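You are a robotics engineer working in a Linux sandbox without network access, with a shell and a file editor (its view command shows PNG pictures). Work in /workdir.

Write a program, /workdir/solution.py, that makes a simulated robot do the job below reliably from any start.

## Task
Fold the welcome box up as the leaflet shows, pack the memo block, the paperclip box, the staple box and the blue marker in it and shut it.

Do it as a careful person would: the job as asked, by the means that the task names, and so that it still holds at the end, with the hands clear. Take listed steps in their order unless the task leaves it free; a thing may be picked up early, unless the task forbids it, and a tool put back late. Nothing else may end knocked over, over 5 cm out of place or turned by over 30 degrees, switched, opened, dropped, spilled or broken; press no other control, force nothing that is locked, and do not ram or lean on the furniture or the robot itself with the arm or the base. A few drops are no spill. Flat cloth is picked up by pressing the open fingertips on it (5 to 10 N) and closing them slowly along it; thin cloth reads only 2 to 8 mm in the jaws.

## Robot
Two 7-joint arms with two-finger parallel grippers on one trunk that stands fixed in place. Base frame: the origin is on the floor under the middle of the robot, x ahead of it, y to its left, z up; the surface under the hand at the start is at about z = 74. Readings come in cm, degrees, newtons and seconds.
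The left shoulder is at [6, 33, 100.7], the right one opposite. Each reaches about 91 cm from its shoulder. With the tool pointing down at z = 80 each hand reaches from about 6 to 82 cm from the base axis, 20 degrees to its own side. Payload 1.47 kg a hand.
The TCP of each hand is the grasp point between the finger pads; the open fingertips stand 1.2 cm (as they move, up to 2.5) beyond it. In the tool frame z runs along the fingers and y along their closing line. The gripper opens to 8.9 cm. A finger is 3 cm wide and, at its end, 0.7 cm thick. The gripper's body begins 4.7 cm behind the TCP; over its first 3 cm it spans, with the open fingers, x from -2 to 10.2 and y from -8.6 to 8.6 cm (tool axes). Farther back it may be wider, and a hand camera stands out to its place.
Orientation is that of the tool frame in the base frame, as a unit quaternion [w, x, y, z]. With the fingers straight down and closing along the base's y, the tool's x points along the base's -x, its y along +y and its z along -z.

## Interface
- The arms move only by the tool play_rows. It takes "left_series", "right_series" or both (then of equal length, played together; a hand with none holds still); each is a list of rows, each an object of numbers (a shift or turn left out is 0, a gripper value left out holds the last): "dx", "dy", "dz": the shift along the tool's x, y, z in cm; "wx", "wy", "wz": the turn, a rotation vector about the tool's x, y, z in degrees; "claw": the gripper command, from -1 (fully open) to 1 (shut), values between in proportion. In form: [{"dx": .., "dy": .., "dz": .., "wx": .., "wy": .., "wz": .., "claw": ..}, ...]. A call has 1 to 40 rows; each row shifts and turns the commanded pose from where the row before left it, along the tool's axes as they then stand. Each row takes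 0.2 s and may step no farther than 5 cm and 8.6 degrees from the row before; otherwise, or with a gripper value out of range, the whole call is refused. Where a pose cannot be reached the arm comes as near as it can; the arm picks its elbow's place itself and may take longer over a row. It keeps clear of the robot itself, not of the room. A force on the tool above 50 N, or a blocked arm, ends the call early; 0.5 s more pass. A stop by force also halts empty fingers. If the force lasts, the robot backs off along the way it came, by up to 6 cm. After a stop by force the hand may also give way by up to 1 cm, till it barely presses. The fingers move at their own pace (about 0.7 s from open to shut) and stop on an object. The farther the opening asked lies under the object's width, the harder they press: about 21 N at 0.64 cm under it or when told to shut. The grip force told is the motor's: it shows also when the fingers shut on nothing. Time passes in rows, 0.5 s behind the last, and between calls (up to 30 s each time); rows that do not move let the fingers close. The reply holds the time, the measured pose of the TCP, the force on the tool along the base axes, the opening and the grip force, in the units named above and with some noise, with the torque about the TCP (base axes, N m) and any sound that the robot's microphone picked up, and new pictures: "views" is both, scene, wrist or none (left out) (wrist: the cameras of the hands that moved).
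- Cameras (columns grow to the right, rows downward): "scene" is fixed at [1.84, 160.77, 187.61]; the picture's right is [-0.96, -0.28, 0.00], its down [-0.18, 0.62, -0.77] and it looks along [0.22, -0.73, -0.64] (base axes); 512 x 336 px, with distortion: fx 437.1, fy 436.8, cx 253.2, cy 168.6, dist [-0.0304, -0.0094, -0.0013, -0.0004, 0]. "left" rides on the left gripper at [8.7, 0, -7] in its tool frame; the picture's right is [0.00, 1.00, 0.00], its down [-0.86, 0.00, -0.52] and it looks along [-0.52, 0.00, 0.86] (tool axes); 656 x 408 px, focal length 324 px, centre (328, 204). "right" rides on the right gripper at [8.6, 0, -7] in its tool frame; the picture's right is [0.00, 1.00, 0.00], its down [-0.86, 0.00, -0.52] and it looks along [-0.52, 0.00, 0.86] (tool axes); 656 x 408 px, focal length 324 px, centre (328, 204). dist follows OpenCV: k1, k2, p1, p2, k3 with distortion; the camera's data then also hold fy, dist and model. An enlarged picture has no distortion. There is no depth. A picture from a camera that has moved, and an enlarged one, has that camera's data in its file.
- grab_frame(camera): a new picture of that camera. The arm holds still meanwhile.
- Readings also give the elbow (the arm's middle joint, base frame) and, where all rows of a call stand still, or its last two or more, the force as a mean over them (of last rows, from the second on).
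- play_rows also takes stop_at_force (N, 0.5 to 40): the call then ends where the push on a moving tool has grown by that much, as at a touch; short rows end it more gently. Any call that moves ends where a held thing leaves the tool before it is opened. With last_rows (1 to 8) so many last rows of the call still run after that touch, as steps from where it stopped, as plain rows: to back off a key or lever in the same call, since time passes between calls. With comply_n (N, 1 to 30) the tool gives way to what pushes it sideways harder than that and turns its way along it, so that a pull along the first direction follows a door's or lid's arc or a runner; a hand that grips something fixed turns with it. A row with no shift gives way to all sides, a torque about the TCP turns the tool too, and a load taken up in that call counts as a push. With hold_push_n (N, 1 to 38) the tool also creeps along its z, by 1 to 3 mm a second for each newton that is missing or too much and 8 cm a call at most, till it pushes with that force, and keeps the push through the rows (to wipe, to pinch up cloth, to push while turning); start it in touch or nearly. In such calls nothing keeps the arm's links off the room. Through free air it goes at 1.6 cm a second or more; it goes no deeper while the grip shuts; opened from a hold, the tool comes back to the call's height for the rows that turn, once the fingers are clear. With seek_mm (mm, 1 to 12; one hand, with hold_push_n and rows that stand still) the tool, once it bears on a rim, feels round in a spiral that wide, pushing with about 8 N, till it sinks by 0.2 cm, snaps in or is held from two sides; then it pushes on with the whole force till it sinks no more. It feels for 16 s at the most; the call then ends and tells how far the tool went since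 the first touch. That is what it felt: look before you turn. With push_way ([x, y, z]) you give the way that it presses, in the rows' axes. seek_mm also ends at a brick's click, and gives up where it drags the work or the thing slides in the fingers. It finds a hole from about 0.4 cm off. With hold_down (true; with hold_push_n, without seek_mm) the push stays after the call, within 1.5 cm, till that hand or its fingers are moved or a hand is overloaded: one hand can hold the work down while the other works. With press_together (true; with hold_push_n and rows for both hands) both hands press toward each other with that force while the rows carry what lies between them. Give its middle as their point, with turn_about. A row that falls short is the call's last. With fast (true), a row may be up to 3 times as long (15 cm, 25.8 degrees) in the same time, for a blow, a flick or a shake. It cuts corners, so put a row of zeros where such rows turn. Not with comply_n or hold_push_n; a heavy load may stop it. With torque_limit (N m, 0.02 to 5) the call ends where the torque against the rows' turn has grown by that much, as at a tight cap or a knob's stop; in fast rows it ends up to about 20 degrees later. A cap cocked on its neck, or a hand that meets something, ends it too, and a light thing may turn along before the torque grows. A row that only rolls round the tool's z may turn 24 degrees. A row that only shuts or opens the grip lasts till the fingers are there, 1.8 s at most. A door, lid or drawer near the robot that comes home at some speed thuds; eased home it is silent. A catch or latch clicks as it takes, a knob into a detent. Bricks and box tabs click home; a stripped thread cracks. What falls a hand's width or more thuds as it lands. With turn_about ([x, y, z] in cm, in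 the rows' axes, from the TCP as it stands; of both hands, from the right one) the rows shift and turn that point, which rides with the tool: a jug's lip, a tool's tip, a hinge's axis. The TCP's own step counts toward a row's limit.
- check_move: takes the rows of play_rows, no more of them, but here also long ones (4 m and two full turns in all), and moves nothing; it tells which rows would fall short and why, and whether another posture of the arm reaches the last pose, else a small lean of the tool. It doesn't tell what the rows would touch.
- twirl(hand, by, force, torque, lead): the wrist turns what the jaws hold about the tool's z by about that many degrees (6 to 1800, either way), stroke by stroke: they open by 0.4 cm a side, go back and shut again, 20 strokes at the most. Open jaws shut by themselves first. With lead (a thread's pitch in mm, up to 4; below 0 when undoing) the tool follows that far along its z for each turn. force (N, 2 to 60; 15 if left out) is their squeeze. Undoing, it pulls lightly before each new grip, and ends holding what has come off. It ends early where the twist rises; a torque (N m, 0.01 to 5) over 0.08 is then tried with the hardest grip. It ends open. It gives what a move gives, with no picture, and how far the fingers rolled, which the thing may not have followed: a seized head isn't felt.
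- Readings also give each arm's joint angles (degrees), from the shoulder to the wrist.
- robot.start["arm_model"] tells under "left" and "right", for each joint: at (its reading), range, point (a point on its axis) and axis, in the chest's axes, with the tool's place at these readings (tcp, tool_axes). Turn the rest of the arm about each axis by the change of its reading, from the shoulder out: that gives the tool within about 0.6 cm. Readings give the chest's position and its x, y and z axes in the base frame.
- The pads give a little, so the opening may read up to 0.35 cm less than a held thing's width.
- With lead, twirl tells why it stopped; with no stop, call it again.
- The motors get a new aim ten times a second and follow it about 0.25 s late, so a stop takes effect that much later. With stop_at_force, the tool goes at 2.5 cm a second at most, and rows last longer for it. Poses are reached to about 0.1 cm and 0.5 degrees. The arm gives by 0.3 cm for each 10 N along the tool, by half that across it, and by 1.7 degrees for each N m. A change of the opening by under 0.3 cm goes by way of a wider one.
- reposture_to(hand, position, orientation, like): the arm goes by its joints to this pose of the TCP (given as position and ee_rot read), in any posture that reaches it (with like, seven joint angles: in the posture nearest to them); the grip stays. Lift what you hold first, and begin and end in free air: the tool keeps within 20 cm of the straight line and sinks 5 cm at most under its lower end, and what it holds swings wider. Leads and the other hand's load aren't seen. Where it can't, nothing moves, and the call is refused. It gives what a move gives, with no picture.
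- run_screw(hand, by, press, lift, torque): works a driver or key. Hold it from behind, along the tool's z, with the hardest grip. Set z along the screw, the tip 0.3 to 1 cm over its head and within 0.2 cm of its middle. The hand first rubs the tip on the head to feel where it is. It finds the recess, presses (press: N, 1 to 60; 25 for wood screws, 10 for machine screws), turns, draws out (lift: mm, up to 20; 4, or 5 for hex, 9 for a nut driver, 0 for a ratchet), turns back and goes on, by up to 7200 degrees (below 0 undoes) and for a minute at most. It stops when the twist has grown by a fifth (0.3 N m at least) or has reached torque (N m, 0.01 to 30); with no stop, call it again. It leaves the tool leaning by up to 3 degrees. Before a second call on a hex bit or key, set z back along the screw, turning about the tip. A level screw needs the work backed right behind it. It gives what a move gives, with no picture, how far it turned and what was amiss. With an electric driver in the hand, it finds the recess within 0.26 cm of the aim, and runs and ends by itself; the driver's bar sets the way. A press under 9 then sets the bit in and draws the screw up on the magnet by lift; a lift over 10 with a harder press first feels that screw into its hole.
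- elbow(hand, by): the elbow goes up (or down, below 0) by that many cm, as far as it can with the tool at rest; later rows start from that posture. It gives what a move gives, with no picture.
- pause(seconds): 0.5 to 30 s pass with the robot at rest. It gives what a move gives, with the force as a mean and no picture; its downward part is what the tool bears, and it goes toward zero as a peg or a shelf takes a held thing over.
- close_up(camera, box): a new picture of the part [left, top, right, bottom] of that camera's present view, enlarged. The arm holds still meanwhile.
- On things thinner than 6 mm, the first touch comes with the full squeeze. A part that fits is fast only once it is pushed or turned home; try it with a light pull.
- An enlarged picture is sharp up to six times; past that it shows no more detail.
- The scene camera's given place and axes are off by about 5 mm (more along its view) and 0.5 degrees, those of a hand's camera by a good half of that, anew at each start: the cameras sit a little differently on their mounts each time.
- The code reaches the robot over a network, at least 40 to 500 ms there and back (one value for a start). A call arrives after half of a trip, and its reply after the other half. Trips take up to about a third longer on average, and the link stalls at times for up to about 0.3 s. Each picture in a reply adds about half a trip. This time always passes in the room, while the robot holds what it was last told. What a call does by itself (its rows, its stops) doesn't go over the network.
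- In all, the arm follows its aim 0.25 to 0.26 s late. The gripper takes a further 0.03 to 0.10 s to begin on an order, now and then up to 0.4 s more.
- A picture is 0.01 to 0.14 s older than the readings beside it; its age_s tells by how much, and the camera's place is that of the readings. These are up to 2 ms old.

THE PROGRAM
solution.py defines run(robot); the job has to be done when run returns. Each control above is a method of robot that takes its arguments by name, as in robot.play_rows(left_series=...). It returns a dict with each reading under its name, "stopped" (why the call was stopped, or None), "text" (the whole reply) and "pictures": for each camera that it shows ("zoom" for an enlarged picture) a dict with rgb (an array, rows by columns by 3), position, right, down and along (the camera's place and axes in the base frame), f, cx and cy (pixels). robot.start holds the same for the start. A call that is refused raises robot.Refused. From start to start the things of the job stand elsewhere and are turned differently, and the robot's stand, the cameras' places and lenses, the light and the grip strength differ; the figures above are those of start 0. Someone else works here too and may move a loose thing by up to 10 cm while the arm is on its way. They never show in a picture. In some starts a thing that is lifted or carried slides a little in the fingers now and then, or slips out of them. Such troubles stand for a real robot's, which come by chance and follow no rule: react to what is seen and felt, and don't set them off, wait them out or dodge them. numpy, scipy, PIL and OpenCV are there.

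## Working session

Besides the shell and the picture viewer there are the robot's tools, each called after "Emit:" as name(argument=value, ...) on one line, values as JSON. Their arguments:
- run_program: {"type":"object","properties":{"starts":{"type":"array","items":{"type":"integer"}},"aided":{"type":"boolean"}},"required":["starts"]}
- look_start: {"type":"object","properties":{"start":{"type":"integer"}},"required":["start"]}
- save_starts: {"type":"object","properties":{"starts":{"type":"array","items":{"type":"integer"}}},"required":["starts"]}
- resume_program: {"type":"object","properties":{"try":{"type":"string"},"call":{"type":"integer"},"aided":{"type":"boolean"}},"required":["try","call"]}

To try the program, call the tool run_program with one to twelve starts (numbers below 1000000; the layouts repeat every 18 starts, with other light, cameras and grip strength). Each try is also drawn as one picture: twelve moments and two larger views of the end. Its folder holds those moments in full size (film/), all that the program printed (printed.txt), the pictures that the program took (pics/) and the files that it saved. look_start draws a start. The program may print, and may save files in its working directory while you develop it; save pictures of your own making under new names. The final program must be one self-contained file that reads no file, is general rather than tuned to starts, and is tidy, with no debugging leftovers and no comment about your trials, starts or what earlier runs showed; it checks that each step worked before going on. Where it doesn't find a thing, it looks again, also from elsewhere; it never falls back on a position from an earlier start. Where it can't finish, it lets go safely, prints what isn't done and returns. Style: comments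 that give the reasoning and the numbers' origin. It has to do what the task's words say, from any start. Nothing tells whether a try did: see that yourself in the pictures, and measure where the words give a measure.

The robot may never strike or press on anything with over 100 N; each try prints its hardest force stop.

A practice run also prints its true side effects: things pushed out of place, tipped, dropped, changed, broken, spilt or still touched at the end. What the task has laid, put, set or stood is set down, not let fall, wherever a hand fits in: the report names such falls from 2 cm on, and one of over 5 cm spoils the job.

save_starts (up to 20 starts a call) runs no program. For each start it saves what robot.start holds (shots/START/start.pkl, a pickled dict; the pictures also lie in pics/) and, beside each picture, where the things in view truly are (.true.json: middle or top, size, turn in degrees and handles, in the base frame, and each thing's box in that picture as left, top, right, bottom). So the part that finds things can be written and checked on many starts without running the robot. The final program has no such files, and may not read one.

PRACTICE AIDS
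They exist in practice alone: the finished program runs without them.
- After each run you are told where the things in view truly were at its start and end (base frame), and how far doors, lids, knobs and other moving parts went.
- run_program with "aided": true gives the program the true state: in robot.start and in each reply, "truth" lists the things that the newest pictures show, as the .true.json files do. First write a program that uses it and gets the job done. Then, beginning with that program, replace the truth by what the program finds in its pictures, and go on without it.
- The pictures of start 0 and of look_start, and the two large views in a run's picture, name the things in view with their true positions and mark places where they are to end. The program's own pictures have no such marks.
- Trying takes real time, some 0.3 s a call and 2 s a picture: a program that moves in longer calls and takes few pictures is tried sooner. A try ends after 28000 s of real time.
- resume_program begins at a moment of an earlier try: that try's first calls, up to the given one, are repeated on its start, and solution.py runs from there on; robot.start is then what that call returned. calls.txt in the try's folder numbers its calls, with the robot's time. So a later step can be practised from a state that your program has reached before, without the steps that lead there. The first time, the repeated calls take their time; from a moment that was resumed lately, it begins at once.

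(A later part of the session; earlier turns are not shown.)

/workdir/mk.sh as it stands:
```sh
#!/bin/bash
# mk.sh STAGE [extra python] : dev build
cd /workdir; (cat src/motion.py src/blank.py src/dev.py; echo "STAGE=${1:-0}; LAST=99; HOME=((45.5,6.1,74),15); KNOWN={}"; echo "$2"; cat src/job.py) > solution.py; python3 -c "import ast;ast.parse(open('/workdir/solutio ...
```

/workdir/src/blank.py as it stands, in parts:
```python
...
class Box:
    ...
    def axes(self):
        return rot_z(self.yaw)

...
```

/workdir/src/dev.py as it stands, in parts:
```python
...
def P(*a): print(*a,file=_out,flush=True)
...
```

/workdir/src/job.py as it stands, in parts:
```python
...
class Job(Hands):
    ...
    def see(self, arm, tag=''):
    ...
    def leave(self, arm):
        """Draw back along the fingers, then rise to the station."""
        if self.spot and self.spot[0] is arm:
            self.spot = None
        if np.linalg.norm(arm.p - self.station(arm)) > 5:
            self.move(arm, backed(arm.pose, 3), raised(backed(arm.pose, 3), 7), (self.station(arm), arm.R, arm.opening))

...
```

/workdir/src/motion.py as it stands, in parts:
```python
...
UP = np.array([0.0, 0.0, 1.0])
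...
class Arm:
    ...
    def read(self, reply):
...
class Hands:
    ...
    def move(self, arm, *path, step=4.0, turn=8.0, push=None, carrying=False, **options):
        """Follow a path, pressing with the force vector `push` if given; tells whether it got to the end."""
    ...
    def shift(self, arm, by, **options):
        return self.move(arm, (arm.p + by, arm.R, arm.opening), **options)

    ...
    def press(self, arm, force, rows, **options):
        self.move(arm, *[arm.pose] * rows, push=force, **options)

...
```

```bash
cd /workdir && cat src/job.py
```

```text
RIM = 5.35
ON_RIM = (0, -9.3, 30)
# name: size (across, along, high), place in the box (u, v), long side along u, gripped across
ITEMS = {"memo block": ((5.1, 7.6, 1.8), (0, -1.6), False, True), "paperclip box": ((4.0, 6.0, 2.0), (-5.3, -2.0), False, False),
         "staple box": ((3.6, 6.6, 1.8), (5.1, -1.8), False, False), "blue marker": ((1.8, 12.6, 1.8), (0, 5.2), True, True)}

class Job(Hands):
    def __init__(self, robot):
        super().__init__(robot)
        for c in ('scene','right','left'):
            if 'welcome box' not in robot.truth: robot.grab_frame(camera=c)
        self.box = true_box(robot)
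        self.home = Box(self.box.centre, self.box.yaw)
        self.spot = None

    def see(self, arm, tag=''):
        box = self.box
        keep = dict(box.angle)
        self.robot.grab_frame(camera=arm if isinstance(arm, str) else arm.name); true_box(self.robot, box); F = self.robot.fresh
        for n in PANELS:
            if n not in F: box.angle[n] = keep[n]
        if 'lid' in F and 'back wall' not in F:
            pv = box.local(vec(*F['lid']['pivot'])); box.angle['back wall'] = float(np.degrees(np.arctan2(pv[2] - 0.15, pv[1] - 9.15)))
        P(self.robot.n, tag, angles(self.robot), *[f"{a.name[0]} {box.local(a.pos)} F{np.round(box.axes.T @ a.force, 0)}" for a in (self.left, self.right) if a is arm or arm == 'scene'])

    # ------------------------------------------------------------ getting about

    def tool(self, yaw, lean=0.0, away=0.0):
        """Tool axes: the camera toward the robot (yaw 0), the front (90), the leaflet (180) or the lid (270);
        the wrist leaning toward the front by `lean` and toward the leaflet by `away`."""
        return self.box.axes @ rot_y(away) @ rot_x(lean) @ rot_z(yaw) @ DOWN

    def station(self, arm):
        """A free point on the arm's side of the box, above the standing lid and the leaflet (27 cm)."""
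        return self.box.at(-2, 22 * arm.side, 35)

    def go(self, arm, hover, then=()):
        self.travel(arm, self.station(arm), hover, then)

    def leave(self, arm):
        """Draw back along the fingers, then rise to the station."""
        if self.spot and self.spot[0] is arm:
            self.spot = None
        if np.linalg.norm(arm.p - self.station(arm)) > 5:
            self.move(arm, backed(arm.pose, 3), raised(backed(arm.pose, 3), 7), (self.station(arm), arm.R, arm.opening))

    def hold_pose(self, arm, u, v, lean=25):
        R = self.tool(180 + 90 * arm.side, -lean * arm.side)
        if abs(v) > HALF_V:
            return pose_for(self.box.at(u, v, RIM), R, 6.5)
        return pose_for(self.box.at(u, v, CARD), R, 6.5, x=1.5)

    def hop(self, arm, pose):
        """Go over the walls to a pose: straight there if the hand hardly turns, else by the station."""
        lift, hover = max(0, self.box.centre[2] + 11 - arm.p[2]), raised(pose, self.box.centre[2] + 11 - pose[0][2])
        self.shift(arm, lift * UP)
        if np.linalg.norm(turn_between(arm.R, pose[1])) < 45 and lift and self.reachable(arm, [hover, pose]):
            self.move(arm, hover)
        else:
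            self.go(arm, hover, [pose])

    def hold(self, arm, spot):
        """Set both fingertips on the base."""
        pose = self.hold_pose(arm, *spot)
        self.hop(arm, pose)
        self.move(arm, raised(pose, 0.5))
        self.press(arm, -10 * UP, 8)
        self.spot = arm, spot

    def brace(self, arm, force, against=(0, 0, 0)):
        """Press down, and take out the sideways strain that this leaves in the arm."""
        self.press(arm, -force * UP, 8, hold_down=True)
        for _ in range(2):
            off = (arm.force - against) * vec(1, 1, 0)
            if np.linalg.norm(off) < 2:
                break
            self.move(arm, *[(arm.p + 0.08 * off, arm.R, arm.opening)] * 3, push=-force * UP, hold_down=True)

    def best_place(self, needs):
        """Where the box should lie for these (arm, pose), which move with it."""
        box, home = self.box, self.home
        wrists = box.local(np.array([p - WRIST * R[:, 2] for _, (p, R, _) in needs]))
        shoulders = np.array([arm.shoulder for arm, _ in needs])
        base = np.array([(*corner, 0) for corner in PANELS["base"][3]])
        points = box.local(np.vstack([hull(pose) for _, pose in needs] + [box.corners(name) for name in PANELS]))
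        best = None
        for turn in range(-30, 31, 5):
            for u in np.arange(-9, 9.1, 1.5):
                for v in np.arange(-18, 12.1, 2):
                    place = Box(box.at(u, v), box.yaw + turn)
                    stretch = np.linalg.norm(place.centre + wrists @ place.axes.T - shoulders, axis=1)
                    pu, pv, pz = home.local(place.centre + points @ place.axes.T).T
                    over = max(0, (pu - 15.2 - 0.7 * pz).max(), (-20.5 - pv[pz < 3.5]).max(initial=0), (-20.5 - pu).max() - 99,
                               -14.7 - home.local(place.centre + base @ place.axes.T)[:, 0].min())
                    cost = (max(0, 27 - stretch.min()) ** 2 + max(0, stretch.max() - 66) ** 2 + 100 * over
                            + 0.1 * np.hypot(u, v) + 0.05 * abs(turn) + 2 * bool(u or v or turn))
                    if best is None or cost < best[0]:
                        best = cost, place, (u, v, turn, stretch.min(), stretch.max(), over)
        P('  place', np.array(best[2]))
        return best[1]

    def carry(self, arm, place):
        """Slide the pinched box to a place."""
        box, turn = self.box, rot_z(place.yaw - self.box.yaw)
        self.move(arm, (place.centre + turn @ (arm.p - box.centre), turn @ arm.R, arm.opening), step=1, turn=3)
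        box.centre, box.yaw = place.centre, place.yaw

    def steady(self, holder, spot, needs, force, against=(0, 0, 0)):
        """Hold the box down at a spot, first moving it to where the other arm's poses are in easy reach."""
        box, arm = self.box, self.left if holder is self.right else self.right
        place = self.best_place([(holder, self.hold_pose(holder, *spot))] + [(arm, pose) for pose in needs]) if needs else box
        if np.linalg.norm(place.centre - box.centre) > 0.1 or place.yaw != box.yaw:
            pinch = pose_for(box.at(HALF_U * holder.side, 1.5 * holder.side, 2.2), self.tool(180 + 90 * holder.side, -15 * holder.side), 0.3)[:2]
            self.leave(arm)
            self.hop(holder, (*pinch, 5))
            self.move(holder, (*pinch, 5))
            self.grip(holder, 0)
            self.carry(holder, place)
            self.grip(holder, 5)
            self.spot = None
            P('  meant', box.centre, box.yaw); self.see(holder, 'carried')
        if self.spot != (holder, spot):
            if self.spot and self.spot[0] is arm:
                self.leave(arm)
            self.hold(holder, spot)
        self.brace(holder, force, box.axes @ against)

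    # ------------------------------------------------------------ walls

    def edge_pose(self, edge, inward, R0, opening):
        """The fingers side by side at a flat panel's edge, one a little ahead of the other."""
        x = 1.5 * np.sign(inward @ R0[:, 0])
        y = (opening / 2 + 0.3) * np.sign(np.cross(UP, inward) @ R0[:, 1])
        a, b = vec(x, -y, tip_reach(opening)), vec(x, y, tip_reach(opening))
        R = rot_z(5) @ R0
        return (edge + R0 @ vec(0, -y, 0) - 0.7 * inward - R @ a, R, opening), a, b

    def raise_panel(self, arm, edge, inward, R0, length, opening, force):
        start, a, b = self.edge_pose(edge, inward, R0, opening)
        tip, R = (a + b) / 2, start[1]
        self.move(arm, raised(start, 4), raised(start, 0.4))
        for _ in range(4):
            self.press(arm, -4 * UP, 5)
            if arm.force[2] > 2.5:
                break
        table = arm.pos[2]
        self.move(arm, *[(arm.pos + 0.05 * UP + 0.4 * inward, R, opening)] * 7, push=9 * inward)
        p, path = vec(*arm.p[:2], table + 0.05), []
        roll = np.degrees(0.98 / (opening + 0.6))
        for pivot, axis, angle, rows in ((b, UP, 0, 1), (b, inward, -roll, 6), (a, UP, -11, 6), (b, inward, roll, 3), (b, UP, 6, 3)):
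            for _ in range(rows):
                turn = rot(axis, angle / rows)
                p, R = p + R @ pivot - turn @ R @ pivot, turn @ R
                path.append((p, R, opening))
        self.move(arm, *path, push=9 * inward)
        crease = arm.pos + arm.ori @ tip + length * inward
        crease[2] = self.box.centre[2] + CARD / 2

        def pose(angle, lean, reach=None):
            out, normal = -cos(angle) * inward + sin(angle) * UP, -sin(angle) * inward - cos(angle) * UP
            R = rot(np.cross(inward, UP), lean) @ R0
            p = crease + (reach or length) * out + CARD / 2 * normal
            if not reach:
                p += np.interp(angle, (35, 60), (0.7, 1.2)) * R[:, 2]
            return p - R @ tip, R, opening
        ahead = (arm.p - arm.pos) @ inward * inward
        path = [pose(a, np.interp(length * sin(a), (0.9, 1.9), (0, 16))) for a in np.linspace(np.degrees(0.9 / length), 46, 14)]
        self.move(arm, *[(p + ahead, R, w) for p, R, w in path], push=force * inward)
        return crease, tip, pose

    def side_poses(self, arm, s):
        inward, R0 = self.box.axes @ vec(-s, 0, 0), self.tool(90 - 90 * s)
        edge = self.box.at(s * (HALF_U + WALL), 3.5 * arm.side)
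        start = self.edge_pose(edge, inward, R0, 6.0)[0]
        leaning = pose_for(edge + 1.5 * UP - inward, rot(np.cross(inward, UP), 16) @ R0, 6.0)
        return edge, inward, R0, [start, leaning, pose_for(edge + 7 * inward + 2.5 * UP, R0, 6.0)]

    def fold_side(self, name, arm, holder):
        box, s = self.box, PANELS[name][2][0]
        self.steady(holder, (-s, 6 * holder.side), self.side_poses(arm, s)[3] if s > 0 else [], 36, (-5 * s, 0, 0))
        poses = self.side_poses(arm, s)[3]
        self.go(arm, raised(poses[0], 8), poses)
        self.see(arm, name)
        edge, inward, R0, _ = self.side_poses(arm, s)
        crease, tip, pose = self.raise_panel(arm, edge, inward, R0, WALL, 6.0, 9)
        path = [pose(a, 16) for a in (54, 61, 68)] + [pose(a, np.interp(a, (75, 100), (16, 0)), 3.9) for a in range(75, 146, 7)]
        self.move(arm, *path, pose(150, 0, 3.9))
        for _ in range(2):
            off = arm.pos + arm.ori @ tip - crease
            angle = np.degrees(np.arctan2(off[2], -off @ inward)) + 2.2
            self.shift(arm, 1.5 * (pose(147, 0, 3.9)[0] - pose(angle, 0, 3.9)[0]))
        self.rest(14); P('  held', angle, box.axes.T @ arm.force)
        out = crease - 2.0 * inward + 4 * UP - R0 @ tip, R0, 6.0
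        self.move(arm, *[pose(a, 0, 3.9) for a in (135, 120, 105, 90)], out, raised(out, 7))
        self.see(arm, 'done')
        if box.angle[name] < 70: raise Failed(name)

    def ear_pose(self, su, sv, away, u, v, opening):
        """The leading corner of the inner finger's pad, from the ear's crease (outward is positive)."""
        R = self.tool(-90 * sv, (away - 25) * sv, away)
        point = self.box.at(su * (HALF_U + 0.2 + u), sv * (EAR_V + v), 3.2)
        return pose_for(point, R, opening, x=-1.5, finger=np.sign(-su * self.box.axes[:, 0] @ R[:, 1]))

    def fold_ear(self, name, arm, holder):
        box, wide = self.box, 7.0
        su, sv = np.sign(PANELS[name][1])
        stretch = lambda away: min(arm.stretch(self.ear_pose(su, sv, away, *at)) for at in ((4, 3.5, 0), (-2.5, -3, wide)))
        away = next((a for a in (0, 3, 6, 9) if stretch(a) > 24), 12); P('  away', away, stretch(away))
        corner = lambda *at: self.ear_pose(su, sv, away, *at)

        def pose(angle, opening):
            thick = np.interp(angle, (60, 90), (0.9, 0))
            return corner(-4.0 * sin(angle) + 0.15 * cos(angle) + thick, 4.0 * cos(angle) + 0.15 * sin(angle), opening)
        self.go(arm, raised(corner(4.0, 3.5, 0.0), 7), [corner(4.0, 3.5, 0.0), pose(70, wide), pose(140, wide)])
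        self.see(arm, name)
        end = 1.75
        self.move(arm, raised(corner(4.0, 3.5, 0.0), 4), corner(4.0, 3.5, 0.0), *[pose(a, np.interp(a, (0, 50), (0, wide))) for a in range(0, 141, 10)])
        self.move(arm, *[corner(0.15 - end, -4.0, end)] * 4, step=0.5)
        self.rest(2)
        self.grip(arm, wide)
        self.move(arm, corner(-0.25 - wide, -4.0, wide), *[corner(1.0 - wide, -4.0, wide)] * 2, step=0.7)
        self.shift(arm, 7 * UP); self.see(arm, 'ear done')
        if box.angle[name] < 70: raise Failed(name)

    def fold_ears(self, end, arm, holder):
        sv = arm.side
        needs = [self.ear_pose(su, sv, 0, *at) for su in (-1, 1) for at in ((4, 3.5, 0), (-2.5, -3, 7))]
        self.steady(holder, (0, -3 * sv, 22), needs + (self.front_poses() if sv < 0 else []), 22)
        for side in ("far", "near"):
            self.fold_ear(f"{side} {end} ear", arm, holder)

    def front_poses(self):
        box = self.box
        return [self.edge_pose(box.at(0, -INNER_END), box.axes[:, 1], self.tool(90), 4.5)[0], pose_for(box.at(0, -9, 3), self.tool(90, 16), 4.5)]

    def raise_front(self):
        box, arm = self.box, self.right
        poses = self.front_poses
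        self.brace(self.left, 30, 5 * box.axes[:, 1])
        self.go(arm, raised(poses()[0], 8), poses())
        self.see(arm, 'front')
        inward = box.axes[:, 1]
        crease, tip, pose = self.raise_panel(arm, box.at(0, -INNER_END), inward, self.tool(90), 10.5, 4.5, 3.5)
        self.move(arm, *[pose(a, 16) for a in (50, 55, 60, 65, 70)], *[pose(a, 16, 8.5) for a in (76, 82, 88, 94)])
        self.rest(5)
        self.shift(arm, -10 * inward, step=1.5); self.see(arm, 'front free')

    def roll_front(self):
        box, arm = self.box, self.right

        def corner(v, z, lean, opening):
            R = self.tool(180, lean)
            return pose_for(box.at(0, v, z), R, opening, finger=np.sign(box.axes[:, 1] @ R[:, 1]))

        def pose(a):
            top, lean = min(a, 90), np.interp(a, (0, 20, 40, 60, 90, 165), (50, 56, 50, 38, 22, 0))
            hinge = vec(-HALF_V + 0.7 * sin(top), 5.2 + 0.7 * cos(top))
            along, normal = vec(sin(a), cos(a)), vec(-cos(a), sin(a))
            v, z = hinge + 3.5 * along + 0.15 * normal
            if a + lean < 90:
                v, z = vec(v, z) + 0.7 * (along - vec(cos(lean), sin(lean)))
            return corner(v, z, lean, 6.5 if a < 70 else (v + 9.3) / cos(lean) + np.interp(a, (90, 135), (0.7, 0)))

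        def upright(wall):
            return corner(-HALF_V - 10.5 * cos(wall) - 0.8, 10.5 * sin(wall) - 1.35, np.interp(wall, (50, 85), (15, 40)), 6.5)
        self.shift(arm, 6 * UP)
        self.go(arm, raised(upright(30), 9), [upright(30), pose(20), pose(150)])
        self.move(arm, upright(30))
        self.move(arm, *[upright(a) for a in range(35, 86, 5)], pose(0), step=1); self.see(arm, 'upright')
        self.move(arm, *[pose(a) for a in (10, 20, 30, 40)], step=0.4, turn=3); self.see(arm, 'over')
        self.move(arm, *[pose(a) for a in (50, 60, 75, 90)], step=0.4, turn=3); self.see(arm, 'over')
        self.move(arm, *[pose(a) for a in (105, 120, 135, 150)], step=0.3, turn=2); self.see(arm, 'rolled')

    def latch_front(self):
        box, arm, R = self.box, self.right, self.tool(180)
        low = lambda w, z=0.45: pose_for(box.at(0, -9.3 + w, z), R, w, finger=np.sign(box.axes[:, 1] @ R[:, 1]))
        self.move(arm, low(3.1, 1.2), low(3.1), step=0.3, turn=3)
        self.heard = ""
        self.move(arm, *[low(w) for w in (2.6, 2.2, 1.8, 1.4, 1.0) for _ in range(3)])
        self.grip(arm, 0); self.see(arm, f'latched {arm.width} {"click" in self.heard}')
        if arm.width > 1.4: raise Failed('latch')
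        rim = arm.pos * vec(1, 1, 0) + (box.centre[2] + 5.35) * UP
        self.grip(arm, 2.5)
        self.move(arm, pose_for(rim + UP, R, 2.5), *[pose_for(rim + UP, R, 0)] * 4, pose_for(rim + 0.4 * UP, R, 0))
        self.press(arm, -36 * UP, 12); self.see(arm, f'pressed {"click" in self.heard}')
        self.move(arm, pose_for(rim + UP, R, 0), *[pose_for(rim + UP, R, 3)] * 3, pose_for(rim - 4.65 * UP, R, 1)[:2] + (3,))
        self.grip(arm, 0); self.see(arm, f'pinched {arm.width}')

    # ------------------------------------------------------------ lid

    def posed(self, **angles):
        """A copy of the box with some creases folded otherwise."""
        box = Box(self.box.centre, self.box.yaw)
        box.angle = {**self.box.angle, **{name.replace("_", " "): angle for name, angle in angles.items()}}
        return box

    def flap_pose(self, wall, lid, flap, opening=0.0):
        F, t = self.posed(back_wall=wall, lid=lid, flap=flap).frame("flap")
        R = F @ np.c_[(1, 0, 0), (0, 0, 1), (0, -1, 0)]
        return pose_for(t + F @ vec(0, LID_END + 1.8, CARD / 2), R, 0.3)[:2] + (opening,)

    def raise_back(self):
        box, arm, holder = self.box, self.left, self.right
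        self.leave(arm)
        self.carry(holder, self.best_place([(arm, self.flap_pose(*at)) for at in ((0, 25, 0), (40, 15, 0), (88, 12, 0))] + [(holder, self.hold_pose(holder, 0, 1, 28))]))
        self.see(holder, 'carried')
        level, edge, tilt = holder.pose, box.at(0, -HALF_V - CARD / 2), rot(box.axes[:, 0], 12)
        tilted = lambda pose: (edge + tilt @ (pose[0] - edge), tilt @ pose[1], pose[2])
        pose = tilted(self.flap_pose(-2, -2, 18, 6.0))
        self.go(arm, raised(backed(pose, 7), 6), [backed(pose, 6), pose, self.flap_pose(40, 15, 0), self.flap_pose(88, 12, 0)])
        self.move(holder, tilted(level), turn=2)
        self.move(arm, backed(pose, 6)); self.see(arm, 'tilted')
        self.move(arm, pose, step=2)
        self.grip(arm, 2)
        self.move(holder, level, turn=2)
        self.grip(holder, 4)
        self.move(arm, self.flap_pose(4, 20, 4, 2.0), step=1)
        self.grip(arm, 0)
        if arm.width < 0.1: P('flap width', arm.width)
        self.shift(holder, 9 * UP)
        self.hold(holder, (0, 1, 28))
        self.brace(holder, 30); self.see('scene', 'held')
        for lo, hi in ((4, 32), (32, 60), (60, 88)):
            first = self.flap_pose(lo, 14, 0)
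            ahead = (arm.p - first[0]) @ first[1][:, 2]
            self.move(arm, *[backed(self.flap_pose(a, 14, 0), -ahead) for a in np.linspace(lo, hi, 13)], push=-8 * arm.R[:, 2]); self.see('scene', f'pulled {hi} {ahead:.2f}')
        self.rest(8)
        self.lower_back()

    def lower_back(self):
        arm = self.left
        self.move(arm, *[self.flap_pose(w, l, 0) for w, l in zip(np.linspace(86, 54, 10), np.linspace(12, 4, 10))])
        self.grip(arm, 5)
        self.move(arm, backed(arm.pose, 6)); self.see('scene', 'back up')

    def on_panel(self, box, name, s, slant, point, opening, finger=0):
        """The fingers along a panel, pointing at the lid's hinge and slanting toward its middle."""
        F, t = box.frame(name)
        z, x = vec(-s * sin(slant), -cos(slant), 0), vec(-s * cos(slant), sin(slant), 0)
        R = F @ np.c_[x, np.cross(z, x), z]
        return pose_for(t + F @ point, R, opening, x=1.5, finger=finger * np.sign(R[:, 1] @ F[:, 2]))

    def twist_pose(self, name, fold, opening=0.0):
        s = PANELS[name][2][0]
        return self.on_panel(self.posed(**{name: fold}), name, s, 22, vec(s * (WING_U + 2.2), 28.4, CARD / 2), 0.3)[:2] + (opening,)

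    def squeeze_pose(self, name, fold):
        s, r = PANELS[name][2][0], np.interp(fold, (75, 125), (2.7, 3.1))
        inward, depth = -r * cos(fold) - 0.15 * sin(fold), r * sin(fold) - 0.15 * cos(fold)
        opening = depth + np.interp(fold, (100, 135, 163), (2.5, 0.25, -0.05))
        return self.on_panel(self.box, "lid", s, 33, vec(s * (WING_U - inward), 28.3, CARD / 2 + depth), opening, finger=1)

    def fold_wing(self, name):
        box, arm, holder = self.box, self.left, self.right
        twist, squeeze = lambda *a: self.twist_pose(name, *a), lambda *a: self.squeeze_pose(name, *a)
        poses = lambda: [twist(0, 7.5), twist(60), twist(125), twist(60), squeeze(50), squeeze(163)]
        self.steady(holder, (0, 1, 28), poses(), 30)
        self.go(arm, backed(twist(0, 7.5), 9), poses())
        self.see('scene', name)
        self.move(arm, backed(twist(0, 7.5), 8), twist(0, 7.5), step=2)
        self.grip(arm, 0)
        self.move(arm, *[twist(a) for a in range(0, 126, 5)])
        self.rest(2)
        self.move(arm, *[twist(a) for a in range(125, 69, -5)])
        self.grip(arm, 2.5)
        self.move(arm, backed(twist(70, 2.5), 5), step=1.5); self.see('scene', 'let go')
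        self.move(arm, backed(squeeze(50), 5), squeeze(50), step=2)
        self.move(arm, *[squeeze(a) for a in np.linspace(50, 163, 13)[1:]], squeeze(163), step=0.4); keep = dict(box.angle); self.see('scene', f'swept {arm.width}'); box.angle = keep
        self.rest(8)
        self.move(arm, *[squeeze(a) for a in (150, 135, 120, 105, 90, 75)], step=0.5)
        self.move(arm, backed(squeeze(75), 7), step=2); self.see('scene', 'wing done')

    def fold_flap(self):
        box, arm = self.box, self.left

        def pose(fold, opening=0.0):
            return self.flap_pose(box.angle["back wall"], box.angle["lid"], fold, opening)
        poses = lambda: [pose(0, 7.5), pose(60), pose(128)]
        self.steady(self.right, ON_RIM, poses(), 20)
        self.go(arm, backed(pose(0, 7.5), 8), poses()); self.see(arm, 'flap')
        self.move(arm, pose(0, 7.5), step=2)
        self.grip(arm, 0)
        self.move(arm, *[pose(a) for a in range(0, 129, 4)]); keep = dict(box.angle); self.see('scene', f'twisted {arm.width} {arm.torque}'); box.angle = keep
        self.rest(8)
        self.move(arm, *[pose(a) for a in range(128, 74, -4)])
        self.grip(arm, 4)
        self.move(arm, backed(arm.pose, 6)); self.see('scene', 'flap done')

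    def push_pose(self, wall, lid, r=2.3, off=0.0):
        """The shut fingers on the lid's outside, r from its hinge."""
        F, t = self.posed(back_wall=wall, lid=lid).frame("lid")
        slant = np.interp(wall + lid, (40, 62, 118, 180), (25, 40, 60, 105))
        R = self.tool(180, wall + lid - slant - 90)
        return pose_for(t + F @ vec(0, LID_START + r, -off - 0.65 * abs(cos(slant))), R, 0)

    def tuck_pose(self, lid, fold, wall=87):
        """One fingertip on the lid and one on the flap, either side of their crease."""
        box = self.posed(back_wall=wall, lid=lid, flap=fold)
        (F, t), (G, s) = box.frame("lid"), box.frame("flap")
        upper, lower = t + F @ vec(0, LID_END - 2.6, 0), s + G @ vec(0, LID_END + 2.2, 0)
        x, y = box.axes[:, 0], unit(upper - lower)
        R = np.c_[x, -y, -np.cross(x, y)]
        return pose_for((upper + lower) / 2, R, np.linalg.norm(upper - lower))

    def shut(self):
        box, arm, holder = self.box, self.left, self.right
        self.leave(arm)
        self.steady(holder, ON_RIM, [], 20); self.see('scene', 'clamped')
        prev = vec(box.angle["back wall"], box.angle["lid"])
        first = self.push_pose(*prev, 15.5, 2)
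        self.go(arm, raised(backed(first, 7), 12), [backed(first, 7), self.push_pose(50, 12), self.push_pose(88, 28), self.push_pose(89, 86)])
        self.move(arm, backed(first, 7), first, step=2); self.see('scene', 'near')
        prev = vec(*prev, 15.5)
        for st in ((47, 17, 15.5), (52, 12, 2.3), (88, 28, 2.3), (89, 42, 2.3), (89, 52, 2.3), (89, 60, 2.3)):
            self.move(arm, *[self.push_pose(*(prev + (vec(*st) - prev) * k / 6)) for k in range(1, 7)], step=0.4 if prev[2] < 3 else 1, turn=4); self.see('scene', st); prev = vec(*st)
            if np.linalg.norm(arm.force) > 22: raise Failed('jam')
        self.tuck()

    def tuck(self):
        box, arm, holder = self.box, self.left, self.right
        self.robot.grab_frame(camera='right')
        start = self.tuck_pose(57, 70)
        clear = backed(holder.pose, 3)[0] - 5 * box.axes[:, 1] + 3 * UP
        self.move(holder, backed(holder.pose, 3), (clear, self.tool(180, 30), start[2]), (backed(start, 5)[0] - 5 * box.axes[:, 1], self.tool(180, 15), start[2]), backed(start, 4)); self.see('scene', 'R off'); self.robot.grab_frame(camera='right')
        self.move(holder, start, *[self.tuck_pose(62, f) for f in (80, 90, 100, 110, 118)], step=0.4); self.see('scene', 'tucked'); self.robot.grab_frame(camera='right')
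        for lid in (68, 74, 79, 82.5):
            self.move(arm, self.push_pose(89, lid + 3), step=0.4, turn=3)
            self.move(holder, self.tuck_pose(lid, 118), step=0.4, turn=3); self.see('scene', lid)
            if np.linalg.norm(holder.force) > 15: raise Failed('jam')
        self.robot.grab_frame(camera='right')
        R = self.tool(180, 12)
        on = lambda z: pose_for(box.at(0, -5.6, z), R, 6, finger=np.sign(R[2, 1]))
        self.move(holder, on(7.9), step=0.4, turn=3); self.see('scene', 'turned')
        self.move(arm, self.push_pose(90, 92), step=0.4, turn=3); self.see('scene', 'L down')
        self.move(holder, on(5.8), step=0.4); self.see('scene', 'down')
        self.press(holder, -12 * UP, 10); self.see('scene', 'pressed')
        self.shift(arm, 5 * UP, step=1); self.see('scene', 'L off')
        self.shift(holder, 5 * UP, step=1); self.see('scene', 'R off'); self.rest(10); self.see('scene', '10 s')
        self.shift(holder, 6 * UP - 4 * box.axes[:, 1]); self.robot.grab_frame(camera='right')

    # ------------------------------------------------------------ packing

    def upright(self, arm, heading, point):
        """Fingers down and closing along a heading; the camera away from the shoulder, where the roll has room both ways."""
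        return max((rot_z(heading + side) @ DOWN for side in (-90, 90)), key=lambda R: R[:, 0] @ (point - arm.shoulder))

    def pack(self, name):
        box, arm = self.box, self.right
        size, spot, along_u, across = ITEMS[name]
        span = size[0] if across else size[1]
        t = self.robot.truth[name]
        R = self.upright(arm, t['yaw'] + (0 if across else 90), vec(*t['centre']))
        depth = 0.35
        grasp = pose_for(vec(*t['centre'][:2], t['centre'][2] - size[2] / 2 + depth), R, span)[0], R, span + 1.3
        self.travel(arm, grasp[0] + 18 * UP, raised(grasp, 8), [grasp]); self.see(arm, name)
        self.move(arm, grasp, step=2)
        self.grip(arm, 0); P('  width', arm.width)
        R = self.upright(arm, box.yaw + (90 if along_u == across else 0), box.centre)
        place = pose_for(box.at(*spot, CARD + depth), R, span)[0], R, 0
        self.shift(arm, 7 * UP, carrying=True)
        self.travel(arm, arm.p, raised(place, 7), [place])
        self.move(arm, raised(place, 0.8), carrying=True)
        self.move(arm, raised(place, -0.3), step=0.15, stop_at_force=3, carrying=True); P('  set', box.local(arm.pos), box.local(place[0]), arm.force)
        self.grip(arm, span + 0.8)
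        self.shift(arm, 10 * UP); self.see(arm, 'packed'); P('  at', box.local(vec(*self.robot.truth[name]['centre'])))


def run(robot):
    robot=Spy(robot); j=Job(robot); L,R=j.left,j.right; box=j.box
    try:
      if STAGE>0:
        j.home=Box(*HOME); j.see('scene','start')
        for n,a in KNOWN.items():
            if n not in robot.fresh: box.angle[n]=a
      if STAGE<=0:
        for arm in (R,L): j.straighten(arm,j.station(arm),j.tool(180+90*arm.side))
        j.fold_side('near side',R,L)
        j.fold_side('far side',L,R)
      if STAGE<=1:
        j.fold_ears('back',L,R); j.fold_ears('front',R,L)
      if STAGE<=2: j.raise_front()
      if STAGE<=2.5: j.roll_front()
      if STAGE<=2.7: j.latch_front()
      if STAGE<=3<=LAST:
        j.raise_back()
      if STAGE==3.5: j.lower_back()
      if STAGE in (4,4.5,5): j.spot=(R,(0,1,28))
      if STAGE<=4<=LAST:
        j.fold_wing('far wing')
      if STAGE<=4.5<=LAST: j.fold_wing('near wing')
      if STAGE<=5<=LAST:
        j.fold_flap()
      if STAGE<=6<=LAST:
        j.leave(L); j.leave(R)
        for n in ITEMS: j.pack(n)
      if STAGE<=7<=LAST: j.shut()
      if STAGE==8: j.tuck()
    except Failed as e: P('FAILED',e)
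    finally: robot.save()
```

```bash
cd /workdir && python3 - <<'E'
s=open('src/job.py').read()
s=s.replace("""        self.move(holder, on(5.8), step=0.4); self.see('scene', 'down')
        self.press(holder, -12 * UP, 10); self.see('scene', 'pressed')
""","""        self.move(holder, on(5.5), step=0.4); self.see('scene', 'down')
""")
s=s.replace("""        self.shift(holder, 6 * UP - 4 * box.axes[:, 1]); self.robot.grab_frame(camera='right')
""","""        self.shift(holder, 6 * UP - 4 * box.axes[:, 1]); self.robot.grab_frame(camera='right')
        self.leave(arm); self.leave(holder); self.see(arm, 'end'); self.see(holder, 'end')
""")
s=s.replace("""    except Failed as e: P('FAILED',e)
""","""    except Failed as e: P('FAILED',e); print('FAILED',e,robot.n)
    except Exception:
        import traceback; P(traceback.format_exc()); print('EXC')
""")
open('src/job.py','w').write(s)
E
./mk.sh 0; cat o.sh lg.py sh2.py; ls runs | tail -5; ls runs/048_start6
```

```text
# o.sh [N]: out.txt of the last N runs
for d in $(ls -d runs/*|tail -${1:-1}); do echo "== $d"; cat $d/out.txt | sed -E 's/ +/ /g' | cut -c1-${2:-220}; done; date
import sys,glob,pickle,numpy as np
run=sorted(glob.glob(f'/workdir/runs/{int(sys.argv[1]):03d}_*'))[0]
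log=pickle.load(open(run+'/log.pkl','rb'))
for a in sys.argv[2:]:
    e=log[int(a.rstrip('t'))-1]; r=e['r']
    kw={k:(v if 'series' not in k else len(v)) for k,v in e['kw'].items() if k not in('position','orientation','like','push_way')}
    print(e['n'],e['name'],kw,r.get('t'),'|',r.get('stopped'))
    for s in('left','right'):
        if s+'_series' in kw or kw.get('hand')==s: print('   ',r[s+'_position'],r[s+'_force'],r[s+'_ft_torque'],r[s+'_width'])
    if a.endswith('t'): print(r['text'][:700])
import sys,glob,cv2,numpy as np,re
# sh2.py cols run:pic ...   (run may be 40s6)
cols=int(sys.argv[1]); I=[]
for a in sys.argv[2:]:
    r,p=a.split(':'); r,_,st=r.partition('s')
    run=sorted(glob.glob(f'/workdir/runs/{int(r):03d}_start{st or "*"}'))[0]
    for q in p.split(','):
        if q[0]=='f': fs=glob.glob(f'{run}/film/{int(q[1:]):02d}_*.png')
        elif q[0]=='-': fs=[sorted(glob.glob(f'{run}/pics/*.png'))[int(q)]]
        else:
            m=re.match(r'(\d+)(.*)',q); fs=sorted(glob.glob(f'{run}/pics/{int(m.group(1)):03d}_{m.group(2)}*.png'))
        for f in fs:
            im=cv2.resize(cv2.imread(f),(656,408)); im=(255*(im/255.)**0.7).astype('u1')
            cv2.putText(im,r+':'+f.split('/')[-1][:-4],(5,20),0,0.7,(0,0,255),2); I.append(im)
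while len(I)%cols: I.append(I[0]*0)
g=np.vstack([np.hstack(I[i:i+cols]) for i in range(0,len(I),cols)])
if g.shape[1]>1400: g=cv2.resize(g,None,fx=1400/g.shape[1],fy=1400/g.shape[1],interpolation=cv2.INTER_AREA)
cv2.imwrite('/workdir/v/a.png',g)
044_start6
045_start6
046_start6
047_start6
048_start6
calls.txt
film
film.png
log.pkl
out.txt
pics
printed.txt
solution.py
```

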